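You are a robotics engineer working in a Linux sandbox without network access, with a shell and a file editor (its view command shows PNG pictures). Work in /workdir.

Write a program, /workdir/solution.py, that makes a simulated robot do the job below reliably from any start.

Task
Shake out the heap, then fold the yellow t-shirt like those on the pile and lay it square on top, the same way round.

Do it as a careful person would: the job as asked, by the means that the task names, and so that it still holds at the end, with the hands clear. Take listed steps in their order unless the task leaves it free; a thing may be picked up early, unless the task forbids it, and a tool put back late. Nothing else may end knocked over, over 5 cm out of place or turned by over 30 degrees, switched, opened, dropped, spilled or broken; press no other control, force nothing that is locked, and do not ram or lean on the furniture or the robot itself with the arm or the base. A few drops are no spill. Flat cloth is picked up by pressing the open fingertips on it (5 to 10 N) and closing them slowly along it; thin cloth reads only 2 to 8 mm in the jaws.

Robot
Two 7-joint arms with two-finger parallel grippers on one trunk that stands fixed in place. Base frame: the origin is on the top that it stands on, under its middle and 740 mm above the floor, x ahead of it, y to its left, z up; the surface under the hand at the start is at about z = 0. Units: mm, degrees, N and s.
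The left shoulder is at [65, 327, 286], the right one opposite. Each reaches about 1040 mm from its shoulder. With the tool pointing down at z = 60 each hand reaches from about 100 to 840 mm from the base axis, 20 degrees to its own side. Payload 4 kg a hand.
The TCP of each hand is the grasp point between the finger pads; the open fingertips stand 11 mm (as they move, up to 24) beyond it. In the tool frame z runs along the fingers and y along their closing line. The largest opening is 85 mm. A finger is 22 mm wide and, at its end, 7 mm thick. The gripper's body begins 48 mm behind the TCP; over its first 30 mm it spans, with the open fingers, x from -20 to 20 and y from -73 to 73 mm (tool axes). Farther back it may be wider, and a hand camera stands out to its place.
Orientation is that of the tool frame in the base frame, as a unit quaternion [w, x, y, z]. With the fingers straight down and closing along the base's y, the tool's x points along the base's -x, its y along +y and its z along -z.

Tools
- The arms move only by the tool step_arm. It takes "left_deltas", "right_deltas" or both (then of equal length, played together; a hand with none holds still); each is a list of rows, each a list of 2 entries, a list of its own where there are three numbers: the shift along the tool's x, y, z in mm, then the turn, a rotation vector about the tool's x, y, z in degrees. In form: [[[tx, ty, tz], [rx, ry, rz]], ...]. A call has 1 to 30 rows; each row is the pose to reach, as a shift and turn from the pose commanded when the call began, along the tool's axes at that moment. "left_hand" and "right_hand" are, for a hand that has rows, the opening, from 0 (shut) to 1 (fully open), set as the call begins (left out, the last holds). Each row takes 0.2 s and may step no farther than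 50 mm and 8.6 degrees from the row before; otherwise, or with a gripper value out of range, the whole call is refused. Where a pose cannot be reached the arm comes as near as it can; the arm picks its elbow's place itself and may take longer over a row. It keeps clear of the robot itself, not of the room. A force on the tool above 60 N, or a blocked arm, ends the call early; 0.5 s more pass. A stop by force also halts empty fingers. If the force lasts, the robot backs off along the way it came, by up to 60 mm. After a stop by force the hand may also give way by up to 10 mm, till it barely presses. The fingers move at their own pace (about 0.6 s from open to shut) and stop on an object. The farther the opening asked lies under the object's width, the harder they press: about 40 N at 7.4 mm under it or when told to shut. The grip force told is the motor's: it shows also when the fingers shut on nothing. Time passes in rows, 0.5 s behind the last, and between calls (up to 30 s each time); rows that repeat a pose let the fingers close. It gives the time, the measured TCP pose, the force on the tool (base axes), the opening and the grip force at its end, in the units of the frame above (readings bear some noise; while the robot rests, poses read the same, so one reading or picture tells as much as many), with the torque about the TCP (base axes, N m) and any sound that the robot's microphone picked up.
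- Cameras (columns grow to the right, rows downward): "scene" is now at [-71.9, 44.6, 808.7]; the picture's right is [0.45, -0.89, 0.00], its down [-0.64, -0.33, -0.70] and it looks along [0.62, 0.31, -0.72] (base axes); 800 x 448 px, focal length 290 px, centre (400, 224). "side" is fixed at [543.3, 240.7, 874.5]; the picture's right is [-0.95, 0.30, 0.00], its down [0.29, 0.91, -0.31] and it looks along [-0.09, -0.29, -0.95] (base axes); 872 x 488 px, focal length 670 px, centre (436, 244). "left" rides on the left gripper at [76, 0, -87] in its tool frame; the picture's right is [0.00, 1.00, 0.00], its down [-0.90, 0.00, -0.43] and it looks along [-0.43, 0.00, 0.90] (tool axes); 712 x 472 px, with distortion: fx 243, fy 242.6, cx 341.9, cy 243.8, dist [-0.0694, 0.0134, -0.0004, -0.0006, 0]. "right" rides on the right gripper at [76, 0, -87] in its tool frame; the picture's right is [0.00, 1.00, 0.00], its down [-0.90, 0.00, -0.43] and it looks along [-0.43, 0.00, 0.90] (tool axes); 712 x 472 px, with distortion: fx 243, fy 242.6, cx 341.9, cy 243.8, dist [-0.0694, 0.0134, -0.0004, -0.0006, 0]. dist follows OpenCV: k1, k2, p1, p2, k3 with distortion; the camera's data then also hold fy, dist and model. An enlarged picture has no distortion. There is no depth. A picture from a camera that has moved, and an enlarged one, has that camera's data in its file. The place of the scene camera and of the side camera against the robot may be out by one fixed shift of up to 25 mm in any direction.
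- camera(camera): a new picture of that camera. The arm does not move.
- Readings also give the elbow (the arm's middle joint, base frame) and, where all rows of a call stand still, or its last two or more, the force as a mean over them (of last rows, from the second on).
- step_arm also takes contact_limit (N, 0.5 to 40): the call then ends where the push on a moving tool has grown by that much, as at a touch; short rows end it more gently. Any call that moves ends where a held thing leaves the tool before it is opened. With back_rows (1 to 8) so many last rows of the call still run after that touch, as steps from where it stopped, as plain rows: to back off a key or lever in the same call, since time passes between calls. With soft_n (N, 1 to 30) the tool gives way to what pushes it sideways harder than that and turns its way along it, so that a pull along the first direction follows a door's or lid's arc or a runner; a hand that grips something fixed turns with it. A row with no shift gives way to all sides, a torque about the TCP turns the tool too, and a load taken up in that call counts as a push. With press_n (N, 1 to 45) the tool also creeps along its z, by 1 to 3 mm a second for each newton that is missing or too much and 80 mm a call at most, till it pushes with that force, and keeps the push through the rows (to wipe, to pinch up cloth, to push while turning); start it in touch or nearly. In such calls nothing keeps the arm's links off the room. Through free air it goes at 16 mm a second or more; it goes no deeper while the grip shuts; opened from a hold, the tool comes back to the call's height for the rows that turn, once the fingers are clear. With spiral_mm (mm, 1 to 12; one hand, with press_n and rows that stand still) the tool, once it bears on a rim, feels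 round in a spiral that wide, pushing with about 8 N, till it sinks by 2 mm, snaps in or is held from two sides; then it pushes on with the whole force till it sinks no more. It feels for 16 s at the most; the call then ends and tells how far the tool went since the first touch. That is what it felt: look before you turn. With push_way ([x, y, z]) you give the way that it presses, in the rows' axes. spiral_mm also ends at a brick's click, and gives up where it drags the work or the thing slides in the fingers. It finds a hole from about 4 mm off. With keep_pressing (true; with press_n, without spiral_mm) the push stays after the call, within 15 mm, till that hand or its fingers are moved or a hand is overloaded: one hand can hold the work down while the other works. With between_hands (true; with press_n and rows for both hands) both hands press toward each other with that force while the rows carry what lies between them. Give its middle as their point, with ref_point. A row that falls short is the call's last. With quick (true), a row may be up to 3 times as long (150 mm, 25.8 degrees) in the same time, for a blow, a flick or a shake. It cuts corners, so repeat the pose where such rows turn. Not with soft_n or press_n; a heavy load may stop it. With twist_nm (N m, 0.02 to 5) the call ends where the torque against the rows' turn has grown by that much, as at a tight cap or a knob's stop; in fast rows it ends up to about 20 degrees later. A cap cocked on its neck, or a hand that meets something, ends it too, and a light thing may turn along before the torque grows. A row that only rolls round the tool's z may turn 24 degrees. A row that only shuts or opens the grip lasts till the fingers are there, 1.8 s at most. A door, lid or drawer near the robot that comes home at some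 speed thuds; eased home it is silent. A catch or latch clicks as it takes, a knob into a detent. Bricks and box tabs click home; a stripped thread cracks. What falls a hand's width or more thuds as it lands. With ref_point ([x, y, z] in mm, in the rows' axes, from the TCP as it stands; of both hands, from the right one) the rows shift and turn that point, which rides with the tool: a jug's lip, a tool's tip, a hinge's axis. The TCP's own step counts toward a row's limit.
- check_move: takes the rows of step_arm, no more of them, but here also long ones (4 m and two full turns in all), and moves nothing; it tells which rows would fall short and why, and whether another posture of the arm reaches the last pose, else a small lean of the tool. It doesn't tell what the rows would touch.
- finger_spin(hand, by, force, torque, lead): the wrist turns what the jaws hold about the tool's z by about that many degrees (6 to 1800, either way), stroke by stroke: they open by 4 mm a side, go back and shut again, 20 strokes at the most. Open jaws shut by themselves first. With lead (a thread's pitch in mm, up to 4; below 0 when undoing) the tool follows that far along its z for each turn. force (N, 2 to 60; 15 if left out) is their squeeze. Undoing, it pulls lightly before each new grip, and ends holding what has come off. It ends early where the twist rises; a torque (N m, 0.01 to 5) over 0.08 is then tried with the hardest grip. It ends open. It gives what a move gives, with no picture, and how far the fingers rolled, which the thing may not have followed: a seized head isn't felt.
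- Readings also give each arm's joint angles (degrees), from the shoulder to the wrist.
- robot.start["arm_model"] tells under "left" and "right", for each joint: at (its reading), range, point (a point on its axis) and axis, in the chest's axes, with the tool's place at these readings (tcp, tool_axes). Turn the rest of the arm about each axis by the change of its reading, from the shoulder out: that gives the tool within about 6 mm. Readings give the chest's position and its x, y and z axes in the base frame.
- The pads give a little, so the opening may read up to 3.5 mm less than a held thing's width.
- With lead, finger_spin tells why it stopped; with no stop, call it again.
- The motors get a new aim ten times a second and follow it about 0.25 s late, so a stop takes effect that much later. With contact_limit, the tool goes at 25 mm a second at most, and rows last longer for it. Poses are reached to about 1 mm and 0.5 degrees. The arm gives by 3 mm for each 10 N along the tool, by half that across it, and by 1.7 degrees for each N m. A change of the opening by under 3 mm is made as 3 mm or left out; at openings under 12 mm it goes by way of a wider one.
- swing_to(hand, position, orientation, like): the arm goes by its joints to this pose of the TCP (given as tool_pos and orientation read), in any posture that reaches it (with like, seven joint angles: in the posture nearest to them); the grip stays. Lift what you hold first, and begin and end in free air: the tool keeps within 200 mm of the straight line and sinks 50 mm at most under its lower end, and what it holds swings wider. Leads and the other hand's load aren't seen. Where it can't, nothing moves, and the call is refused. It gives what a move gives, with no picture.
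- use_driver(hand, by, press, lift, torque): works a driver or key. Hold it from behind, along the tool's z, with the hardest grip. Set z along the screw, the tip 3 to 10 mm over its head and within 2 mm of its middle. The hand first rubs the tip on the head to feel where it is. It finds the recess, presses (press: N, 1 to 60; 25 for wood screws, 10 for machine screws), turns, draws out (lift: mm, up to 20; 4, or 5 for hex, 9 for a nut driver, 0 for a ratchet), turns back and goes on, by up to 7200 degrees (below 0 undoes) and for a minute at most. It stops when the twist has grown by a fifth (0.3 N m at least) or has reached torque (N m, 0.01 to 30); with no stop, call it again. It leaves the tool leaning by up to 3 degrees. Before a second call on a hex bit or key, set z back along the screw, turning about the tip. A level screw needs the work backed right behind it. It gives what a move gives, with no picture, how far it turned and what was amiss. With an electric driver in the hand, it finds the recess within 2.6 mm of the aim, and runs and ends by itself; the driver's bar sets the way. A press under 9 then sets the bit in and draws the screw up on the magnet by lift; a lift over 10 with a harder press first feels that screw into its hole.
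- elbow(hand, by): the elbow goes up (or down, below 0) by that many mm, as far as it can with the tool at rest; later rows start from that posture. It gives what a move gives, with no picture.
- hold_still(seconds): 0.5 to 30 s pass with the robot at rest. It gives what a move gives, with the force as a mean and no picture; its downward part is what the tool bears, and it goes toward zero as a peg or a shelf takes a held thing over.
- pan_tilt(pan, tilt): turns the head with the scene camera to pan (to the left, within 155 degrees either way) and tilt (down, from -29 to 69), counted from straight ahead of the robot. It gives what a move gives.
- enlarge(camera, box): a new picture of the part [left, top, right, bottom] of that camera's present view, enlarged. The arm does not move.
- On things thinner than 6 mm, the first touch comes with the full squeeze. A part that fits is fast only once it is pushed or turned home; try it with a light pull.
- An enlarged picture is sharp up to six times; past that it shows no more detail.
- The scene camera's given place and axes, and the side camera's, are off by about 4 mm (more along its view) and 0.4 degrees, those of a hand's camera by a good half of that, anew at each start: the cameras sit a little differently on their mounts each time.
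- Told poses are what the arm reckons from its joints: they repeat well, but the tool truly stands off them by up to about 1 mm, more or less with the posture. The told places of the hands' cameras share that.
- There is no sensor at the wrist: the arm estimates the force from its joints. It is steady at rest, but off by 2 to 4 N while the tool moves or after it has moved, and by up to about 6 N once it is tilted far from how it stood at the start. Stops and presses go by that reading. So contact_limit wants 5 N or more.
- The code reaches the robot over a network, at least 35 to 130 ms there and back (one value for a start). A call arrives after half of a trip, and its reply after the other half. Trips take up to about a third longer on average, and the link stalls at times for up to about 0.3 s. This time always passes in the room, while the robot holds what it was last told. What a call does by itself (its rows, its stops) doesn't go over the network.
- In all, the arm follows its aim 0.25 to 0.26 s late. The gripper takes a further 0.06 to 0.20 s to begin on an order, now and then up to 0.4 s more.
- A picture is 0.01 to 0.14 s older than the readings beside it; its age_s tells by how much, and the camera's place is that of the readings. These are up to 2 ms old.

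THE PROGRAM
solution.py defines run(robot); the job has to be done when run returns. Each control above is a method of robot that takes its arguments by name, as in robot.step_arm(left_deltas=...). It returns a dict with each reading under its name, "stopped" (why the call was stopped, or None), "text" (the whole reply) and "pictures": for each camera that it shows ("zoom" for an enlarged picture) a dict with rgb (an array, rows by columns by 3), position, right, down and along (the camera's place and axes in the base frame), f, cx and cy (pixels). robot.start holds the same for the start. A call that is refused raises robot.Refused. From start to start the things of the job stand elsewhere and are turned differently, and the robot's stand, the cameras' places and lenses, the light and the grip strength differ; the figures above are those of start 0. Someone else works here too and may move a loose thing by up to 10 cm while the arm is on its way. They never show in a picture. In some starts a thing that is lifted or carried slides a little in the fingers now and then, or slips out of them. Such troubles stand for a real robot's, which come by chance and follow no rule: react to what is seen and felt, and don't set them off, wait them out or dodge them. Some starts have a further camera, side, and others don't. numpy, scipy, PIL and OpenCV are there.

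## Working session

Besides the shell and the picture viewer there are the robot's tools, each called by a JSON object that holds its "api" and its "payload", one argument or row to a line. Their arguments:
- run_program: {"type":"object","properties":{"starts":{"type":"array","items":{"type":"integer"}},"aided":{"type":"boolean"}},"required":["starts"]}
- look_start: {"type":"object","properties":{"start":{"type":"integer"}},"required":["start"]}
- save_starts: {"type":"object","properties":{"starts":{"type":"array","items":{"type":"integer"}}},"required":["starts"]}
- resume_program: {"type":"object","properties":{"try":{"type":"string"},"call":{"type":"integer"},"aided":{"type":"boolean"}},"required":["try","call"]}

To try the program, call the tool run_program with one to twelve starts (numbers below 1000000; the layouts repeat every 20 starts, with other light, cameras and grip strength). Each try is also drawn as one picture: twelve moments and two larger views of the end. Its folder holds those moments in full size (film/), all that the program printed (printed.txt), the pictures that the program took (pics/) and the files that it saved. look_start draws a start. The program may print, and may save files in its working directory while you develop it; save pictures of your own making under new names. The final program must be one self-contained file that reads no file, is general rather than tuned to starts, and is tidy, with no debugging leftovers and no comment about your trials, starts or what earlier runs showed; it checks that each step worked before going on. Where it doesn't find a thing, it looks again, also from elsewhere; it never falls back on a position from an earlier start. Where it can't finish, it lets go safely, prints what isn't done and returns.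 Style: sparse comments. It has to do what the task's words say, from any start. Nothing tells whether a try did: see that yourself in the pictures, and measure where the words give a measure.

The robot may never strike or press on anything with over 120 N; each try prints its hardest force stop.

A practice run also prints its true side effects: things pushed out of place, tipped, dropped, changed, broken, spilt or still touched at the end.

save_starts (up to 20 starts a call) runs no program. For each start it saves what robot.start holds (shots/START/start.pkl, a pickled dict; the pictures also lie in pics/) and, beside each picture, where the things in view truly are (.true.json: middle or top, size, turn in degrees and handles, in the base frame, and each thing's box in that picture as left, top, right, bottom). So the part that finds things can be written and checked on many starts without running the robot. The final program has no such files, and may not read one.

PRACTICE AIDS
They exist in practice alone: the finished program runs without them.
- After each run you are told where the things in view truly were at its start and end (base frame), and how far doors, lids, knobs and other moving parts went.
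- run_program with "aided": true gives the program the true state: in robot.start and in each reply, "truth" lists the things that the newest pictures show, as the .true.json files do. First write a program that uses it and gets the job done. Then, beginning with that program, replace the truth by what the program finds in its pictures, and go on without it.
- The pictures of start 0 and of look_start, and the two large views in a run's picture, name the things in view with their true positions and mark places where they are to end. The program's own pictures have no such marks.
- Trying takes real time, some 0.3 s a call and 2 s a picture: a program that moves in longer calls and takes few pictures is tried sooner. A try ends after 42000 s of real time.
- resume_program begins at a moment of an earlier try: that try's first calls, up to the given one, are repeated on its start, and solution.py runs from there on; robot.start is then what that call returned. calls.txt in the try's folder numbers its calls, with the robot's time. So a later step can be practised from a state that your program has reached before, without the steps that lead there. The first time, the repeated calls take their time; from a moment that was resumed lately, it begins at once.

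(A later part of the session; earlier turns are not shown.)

View /workdir/v/f.png

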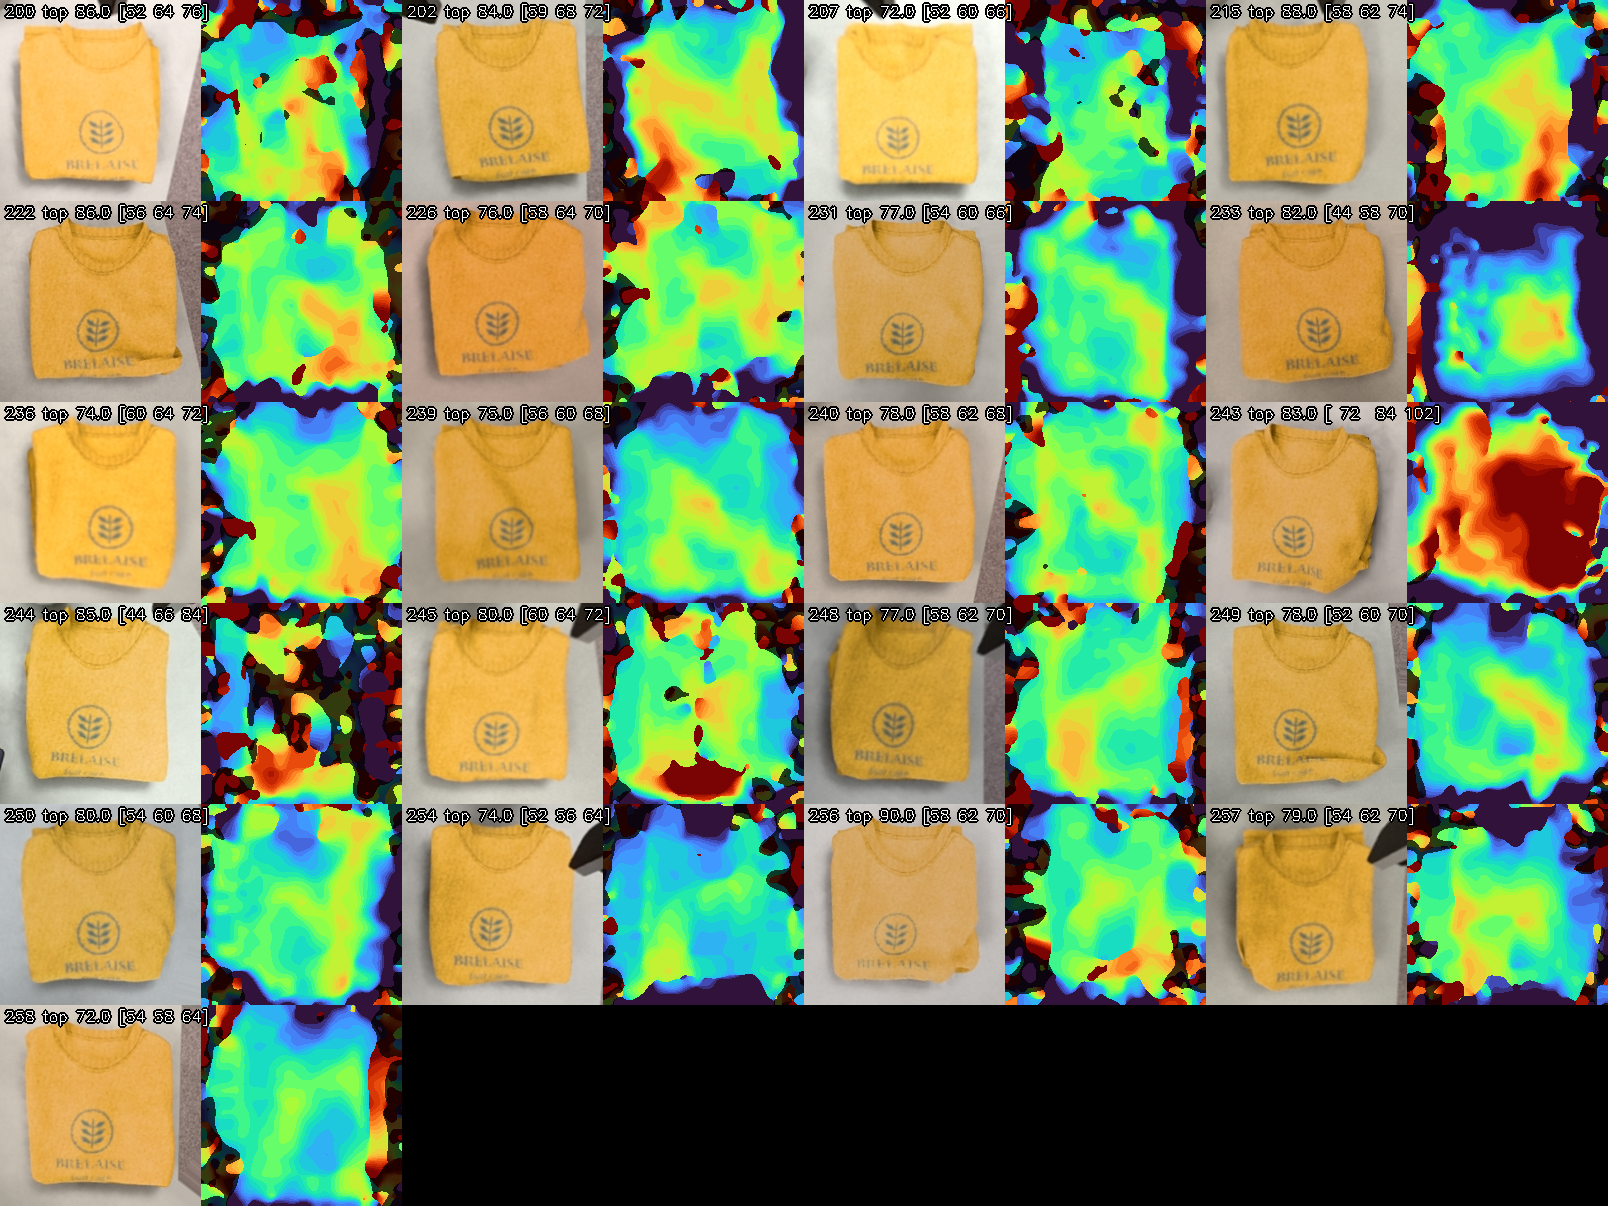

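```bash
cd /workdir && for r in 248 257; do echo == $r; grep -v '^  #' runs/018_start$r/log.txt | grep -v -E "sight" | cut -c1-220; done; cat tools/looks.py | head -40; python3 tools/looks.py v/f.png cols=5 r=2.2 018_start248 018_start257
```

```text
== 248
   TRUE PILE [([214.0, 202.0], 47.0)]
pile [216. 198.] 135 [197. 224.] 34.0 table [458. 272. 556. 530.] 45.0
felt [216. 198.  40.] [-1. -0.  1.]
plan tail right right 0.1 [ 210. -410.] 60
plan tail right left 0.6 [500. 160.] -115
plan tail left right 11.2 [ 670. -120.] 165
plan ends right 9.2 [ 210. -220.] 5 1.0
span 530
   ink 9
   neck 6.0
shirt fit 0.95 [159.  37.] [-189.  397.] up False [245. 361.] [155.  21.]e [-189.  397.]right
   pairs 12.8[245. 361.][-189.  397.]1
span 494
   ink 0
shirt fit 0.93 [245. 361.] [-189.  397.] up False [155.  21.] [-155.   21.] [155.  75.] [-245.  361.]e
   pairs 19.6[155.  75.][-155.   21.]1 19.7[155.  21.][-155.   21.]1
span 315
   ink 0
shirt fit 0.91 [155.  75.] [-155.   21.] up False [-155.   75.] [155.  21.]e [-155.   21.]e
   pairs 48.4[155.  21.][-155.   75.]1 51.8[155.  21.][-155.   75.]0 62.8[155.  21.][-155.   21.]1
plan tail left right 11.4 [ 670. -120.] 165
plan ends right 10.7 [ 220. -210.] 10 1.0
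span 512
   ink 0
   neck 8.7
shirt fit 0.91 [159.  85.] [-213.  382.] up False [200. 387.] [245. 361.] [155.  21.]e [-213.  382.]right
   pairs 8.4[200. 387.][-213.  382.]1 10.3[245. 361.][-213.  382.]1
span 462
   ink 1326
shirt fit 0.96 [200. 387.] [-213.  382.] up True [-155.   75.] [-245.  361.]e
   waist [0.0, 0.0, 0.6, 1.0, 0.0, 0.0]
   halve 0.1 7.2 7.7
span 280
pile now [213. 199.] 134.6 [200. 225.] 34.0
   ink 2949
   neck 16.2
   halved [ 493. -183.] 141 length 248 skew 12.0 mark 61.0 [0.0, 0.0, 0.0, 0.016, 0.027]
   stack 13.3 side -1 gap 29 mast [96, 139, 236, 186] [407.  19.   0. -39.   4.  -3.] [542. -89.   0. -39.  -4.   3.] | [ 80. 173. 252. -45.  13. -13.] [202.  49. 252. -45. -13.  13.] | [225. 317.  60. -45.  -9. -34.] [3
stack [-3.  6.] -1.2 [197. 238.] 68.0 mark [-14. -46.] out 14
== 257
   TRUE PILE [([234.0, 157.0], 53.0)]
pile [235. 154.] 141 [198. 223.] 32.0 table [458. 268. 548. 526.] 45.0
felt [235. 153.  39.] [-0.  0.  1.]
plan tail right right 0.1 [ 210. -420.] 60
plan tail right left 0.7 [540. 140.] -120
plan tail left right 19.4 [ 450. -310.] 95
plan ends right 14.7 [ 180. -240.] 0 1.0
span 506
   ink 0
   neck 8.5
shirt fit 0.94 [159.  85.] [-243.  352.] up False [200. 387.] [-200.  387.] [245. 361.] [155.  21.]e [-243.  352.]right
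   pairs 11.3[245. 361.][-243.  352.]1 14.5[200. 387.][-243.  352.]1 20.3[245. 361.][-200.  387.]1 21.7[200. 387.][-200.  387.]1
span 495
   ink 158
   neck 14.3
shirt fit 0.95 [245. 361.] [-243.  352.] up False [155.  75.] [-155.   75.] [-245.  361.]e
   pairs 25.3[155.  75.][-155.   75.]1
span 310
   TRUE PILE [([233.0, 157.0], 54.0)]
   ink 0
shirt fit 0.94 [155.  75.] [-155.   75.] up False [155.  21.]e [-155.   21.]e
   pairs 84.0[155.  21.][-155.   21.]1 105.3[155.  21.][-155.   21.]0
plan tail right left 1.2 [650.  70.] -135
plan ends left 55.2 [ 230. -200.] 15 1.0
span 504
   ink 0
   neck 7.9
shirt fit 0.96 [219. 379.] [-159.   91.] up False [219. 379.]left
   pairs
plan tail left right 20.1 [ 450. -310.] 95
   TRUE PILE [([221.0, 155.0], 48.0)]
plan ends left 56.6 [ 210. -200.] 10 1.0
span 530
   ink 0
   neck 3.8
shirt fit 0.98 [195. 394.] [-111.   19.] up False [-200.  387.] [195. 394.]left [-155.   21.]e
   pairs 24.5[195. 394.][-200.  387.]1 37.5[-200.  387.][-155.   21.]1
span 446
   ink 575
shirt fit 0.93 [195. 394.] [-200.  387.] up True [-155.   75.] [-245.  361.]e
   waist [0.02, 0.0, 0.12, 1.0, 0.04, 0.0]
   letters -12 55
   halve 0.0 3.4 6.5
span 280
pile now [222. 154.] 138.6 [204. 232.] 28.0
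   ink 2277
   neck 18.2
   halved [ 489. -188.] 141 length 247 skew -3.000000000000001 mark 54.0 [0.0, 0.0, 0.0, 0.009, 0.02]
   stack 11.9 side -1 gap 20 mast [49, 157, 236, 177] [402.  15.   0. -39.   4.  -3.] [538. -94.   0. -39.  -4.   3.] | [ 90. 119. 251. -41.   6.  -5.] [221.   4. 251. -41.  -6.   5.] | [226. 272.  59. -41. -16. -30.] [3
stack [-1. -5.] 2.2 [200. 235.] 64.0 mark [  5. -58.] out 9
"looks.py out [r= h= cols=] start...: top view of every look after a lay"
import sys,glob,re,numpy as np,cv2; sys.path[:0]=['/workdir','/workdir/tools']
import solution as S; from tops import pic,top; from sheet import sheet
def index(run):
    L=open(f'/workdir/runs/{run}/log.txt').read().split('\n')
    P=sorted(f.split('/')[-1][:3] for f in glob.glob(f'/workdir/runs/{run}/pics/*.png') if '/000_' not in f)
    cams=[i for i,l in enumerate(L) if re.match(r'  #\d+ (camera|enlarge)',l)]
    return L,dict(zip(cams,P))
if __name__=='__main__':
    o=dict(r=1.9,h=400,cols=4,key='look/view'); ims=[]; lab=[]
    for a in sys.argv[2:]:
        if '=' in a: k,v=a.split('='); o[k]=v; continue
        L,P=index(a); n=0
        for i,l in enumerate(L):
            if o['key'] in l:
                ns=[]; j=i+1
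                while j<len(L) and (j in P or 'TRUE' in L[j]):
                    if j in P: ns.append(P[j])
                    j+=1
                m=next(filter(None,(re.search(r'sight \d+ \[\s*(\S+)\s+(\S+)\]',x) for x in L[j:j+8])),None)
                if not m or not ns or 'not where' in ' '.join(L[j:j+2]): continue
                ims.append(top([pic(a,n) for n in ns],[float(m[1]),float(m[2])],float(o['h']),float(o['r']),4)); lab.append(a[9:]+' '+l.split()[1]+' '+','.join(ns))
    cv2.imwrite(sys.argv[1],sheet(ims,int(o['cols']),ims[0].shape[1],lab))
```

View /workdir/v/f.png

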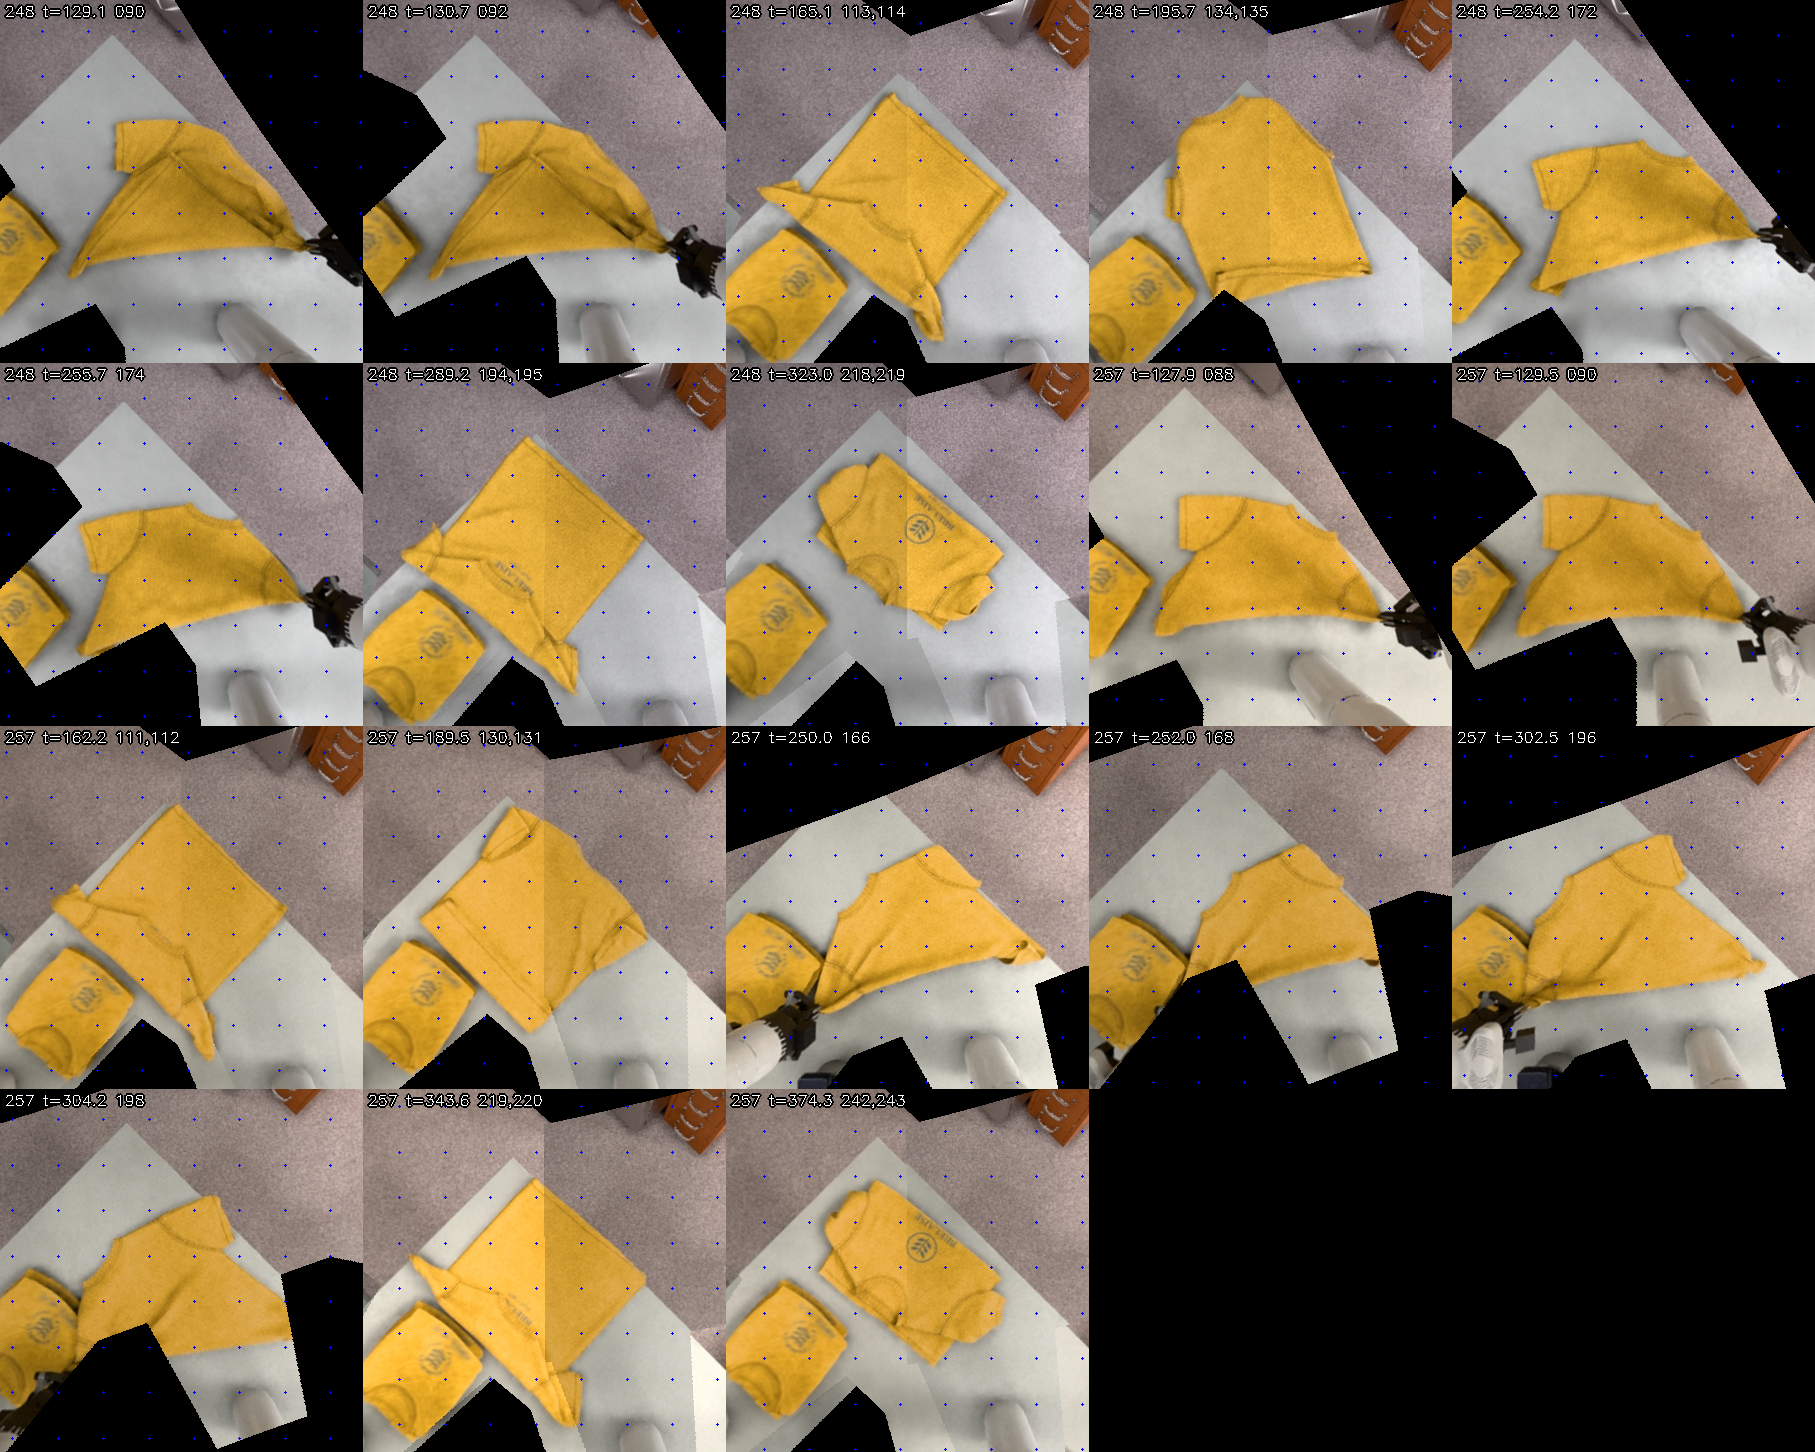

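```bash
cd /workdir && for r in runs/017* runs/018*; do grep -v '^  #' $r/log.txt | grep -E "^   ink|^   neck|shirt fit|halved" | awk -v r=${r#runs/} '/ink/{i=$2;n="-"} /neck/{n=$2} /shirt fit/{sub(/ up /,"|"); split($0,a,"|"); split(a[2],b," "); print r, "ink",i,"neck",n, a[1], b[1]} /halved/{print r,"   HALVED ink",i,"neck",n}'; done | cut -c1-120
```

```text
017_start220 ink 3 neck 17.4 shirt fit 0.92 [105.  19.] [-117.  430.] True
017_start220 ink 0 neck - shirt fit 0.76 [155.  21.] [200. 387.] False
017_start222 ink 0 neck 0.0 shirt fit 0.79 [159.  85.] [-141.  421.] True
017_start222 ink 19 neck 11.1 shirt fit 0.88 [153.  19.] [-213.  382.] False
017_start222 ink 565 neck - shirt fit 0.91 [200. 387.] [-213.  382.] True
017_start222    HALVED ink 2842 neck 18.5
017_start224 ink 55 neck 11.5 shirt fit 0.93 [159.  61.] [-165.  409.] False
017_start224 ink 1020 neck - shirt fit 0.92 [135. 421.] [-165.  409.] True
017_start224 ink 0 neck 3.3 shirt fit 0.92 [159.  37.] [-213.  382.] False
017_start224 ink 314 neck - shirt fit 0.89 [159.  37.] [200. 387.] True
017_start225 ink 14 neck 10.4 shirt fit 0.91 [159.  37.] [-165.  409.] False
017_start225 ink 2099 neck - shirt fit 0.87 [135. 421.] [-165.  409.] True
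017_start225 ink 0 neck 3.2 shirt fit 0.94 [159.  61.] [-237.  370.] False
017_start226 ink 0 neck 5.8 shirt fit 0.93 [159.  37.] [-231.  328.] False
017_start226 ink 1693 neck - shirt fit 0.95 [200. 387.] [-200.  387.] True
017_start226    HALVED ink 2420 neck 19.1
017_start230 ink 0 neck 7.8 shirt fit 0.94 [159.  61.] [-165.  409.] False
017_start230 ink 1380 neck - shirt fit 0.65 [135. 421.] [-165.  409.] True
017_start231 ink 0 neck 1.5 shirt fit 0.97 [105.  19.] [-213.  382.] False
017_start231 ink 284 neck - shirt fit 0.93 [200. 387.] [-213.  382.] True
017_start231    HALVED ink 2203 neck 14.7
017_start233 ink 0 neck 5.2 shirt fit 0.91 [159. 157.] [-237.  370.] True
017_start233 ink 0 neck 8.8 shirt fit 0.72 [159. 133.] [-213.  382.] True
017_start233 ink 47 neck 9.9 shirt fit 0.82 [171. 406.] [-159.  163.] True
017_start233 ink 2 neck - shirt fit 0.82 [155.  21.] [-159.  163.] False
017_start233 ink 1091 neck - shirt fit 0.93 [155.  21.] [200. 387.] True
017_start233 ink 2023 neck - shirt fit 0.92 [155.  21.] [-155.   21.] True
017_start233    HALVED ink 2029 neck 17.8
017_start234 ink 4 neck 9.9 shirt fit 0.92 [159.  61.] [-165.  409.] False
017_start234 ink 845 neck - shirt fit 0.76 [135. 421.] [-165.  409.] True
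017_start236 ink 14 neck 5.5 shirt fit 0.91 [153.  19.] [-189.  397.] False
017_start236 ink 2051 neck - shirt fit 0.89 [245. 361.] [-189.  397.] True
017_start236 ink 1179 neck - shirt fit 0.98 [123. 430.] [159.  37.] True
017_start236 ink 1854 neck - shirt fit 0.93 [155.  21.] [-155.   21.] True
017_start236    HALVED ink 1886 neck 20.0
017_start238 ink 0 neck 7.5 shirt fit 0.95 [159.  37.] [-165.  409.] False
017_start238 ink 387 neck - shirt fit 0.85 [135. 421.] [-165.  409.] True
017_start238 ink 0 neck 0.0 shirt fit 0.93 [153.  19.] [-243.  352.] False
017_start238 ink 0 neck 0.0 shirt fit 0.76 [159.  37.] [-117.  430.] True
017_start238 ink 0 neck 5.0 shirt fit 0.93 [240. 346.] [-159.  187.] True
017_start239 ink 1632 neck - shirt fit 0.93 [240. 346.] [-159.  163.] False
017_start239 ink 0 neck 12.2 shirt fit 0.6 [159. 157.] [-165.  409.] False
017_start239 ink 0 neck 3.1 shirt fit 0.97 [243. 367.] [-159.   43.] False
017_start239 ink 2622 neck - shirt fit 0.96 [-200.  387.] [-159.   43.] True
017_start239    HALVED ink 2326 neck 17.5
018_start240 ink 3 neck 1.7 shirt fit 0.94 [153.  19.] [-237.  370.] False
018_start240 ink 2 neck 1.7 shirt fit 0.95 [153.  19.] [-237.  370.] False
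018_start240 ink 324 neck - shirt fit 0.92 [200. 387.] [-237.  370.] True
018_start240    HALVED ink 1682 neck 8.0
018_start243 ink 0 neck 4.4 shirt fit 0.94 [159. 157.] [-237.  370.] True
018_start243 ink 0 neck 2.9 shirt fit 0.96 [159.  37.] [-237.  370.] False
018_start243 ink 291 neck - shirt fit 0.92 [200. 387.] [-237.  370.] True
018_start243    HALVED ink 1813 neck 17.8
018_start244 ink 0 neck 3.3 shirt fit 0.95 [129.  19.] [-189.  397.] False
018_start244 ink 745 neck - shirt fit 0.93 [200. 387.] [-189.  397.] True
018_start244    HALVED ink 2741 neck 18.0
018_start245 ink 0 neck 8.8 shirt fit 0.91 [153.  19.] [-165.  409.] False
018_start245 ink 69 neck - shirt fit 0.8 [245. 361.] [-165.  409.] False
018_start245 ink 0 neck -0.2 shirt fit 0.92 [  3. 448.] [ 9. 19.] False
018_start245 ink 0 neck 4.0 shirt fit 0.97 [129.  19.] [-237.  370.] False
018_start245 ink 534 neck - shirt fit 0.92 [200. 387.] [-237.  370.] True
018_start245    HALVED ink 2855 neck 18.1
018_start247 ink 0 neck 6.1 shirt fit 0.91 [129.  19.] [-117.  430.] False
018_start247 ink 2342 neck - shirt fit 0.96 [155.  21.] [200. 387.] True
018_start247    HALVED ink 1942 neck 10.8
018_start247 ink 89 neck -2.1 shirt fit 0.72 [  3. 448.] [ 9. 19.] False
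018_start247 ink 1654 neck - shirt fit 0.92 [159.  85.] [-243.  352.] True
018_start248 ink 9 neck 6.0 shirt fit 0.95 [159.  37.] [-189.  397.] False
018_start248 ink 0 neck - shirt fit 0.93 [245. 361.] [-189.  397.] False
018_start248 ink 0 neck - shirt fit 0.91 [155.  75.] [-155.   21.] False
018_start248 ink 0 neck 8.7 shirt fit 0.91 [159.  85.] [-213.  382.] False
018_start248 ink 1326 neck - shirt fit 0.96 [200. 387.] [-213.  382.] True
018_start248    HALVED ink 2949 neck 16.2
018_start249 ink 0 neck 4.8 shirt fit 0.95 [153.  19.] [-237.  370.] False
018_start249 ink 922 neck - shirt fit 0.94 [200. 387.] [-237.  370.] True
018_start249    HALVED ink 2975 neck 18.5
018_start250 ink 16 neck 9.8 shirt fit 0.95 [159.  37.] [-141.  421.] False
018_start250 ink 12 neck 8.6 shirt fit 0.93 [105.  19.] [-189.  397.] False
018_start250 ink 749 neck - shirt fit 0.95 [240. 346.] [-243.  352.] True
018_start250    HALVED ink 2795 neck 17.0
018_start254 ink 7 neck 9.5 shirt fit 0.94 [153.  19.] [-237.  370.] False
018_start254 ink 1162 neck - shirt fit 0.95 [200. 387.] [-237.  370.] True
018_start254    HALVED ink 2947 neck 19.9
018_start256 ink 0 neck 1.1 shirt fit 0.94 [159.  61.] [-243.  352.] False
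018_start256 ink 271 neck - shirt fit 0.96 [200. 387.] [-243.  352.] True
018_start256    HALVED ink 1111 neck 13.3
018_start257 ink 0 neck 8.5 shirt fit 0.94 [159.  85.] [-243.  352.] False
018_start257 ink 158 neck 14.3 shirt fit 0.95 [245. 361.] [-243.  352.] False
018_start257 ink 0 neck - shirt fit 0.94 [155.  75.] [-155.   75.] False
018_start257 ink 0 neck 7.9 shirt fit 0.96 [219. 379.] [-159.   91.] False
018_start257 ink 0 neck 3.8 shirt fit 0.98 [195. 394.] [-111.   19.] False
018_start257 ink 575 neck - shirt fit 0.93 [195. 394.] [-200.  387.] True
018_start257    HALVED ink 2277 neck 18.2
018_start258 ink 9 neck 2.7 shirt fit 0.92 [159.  61.] [-237.  370.] False
018_start258 ink 1 neck 2.3 shirt fit 0.94 [245. 361.] [-237.  370.] True
018_start258    HALVED ink 2283 neck 17.4
```

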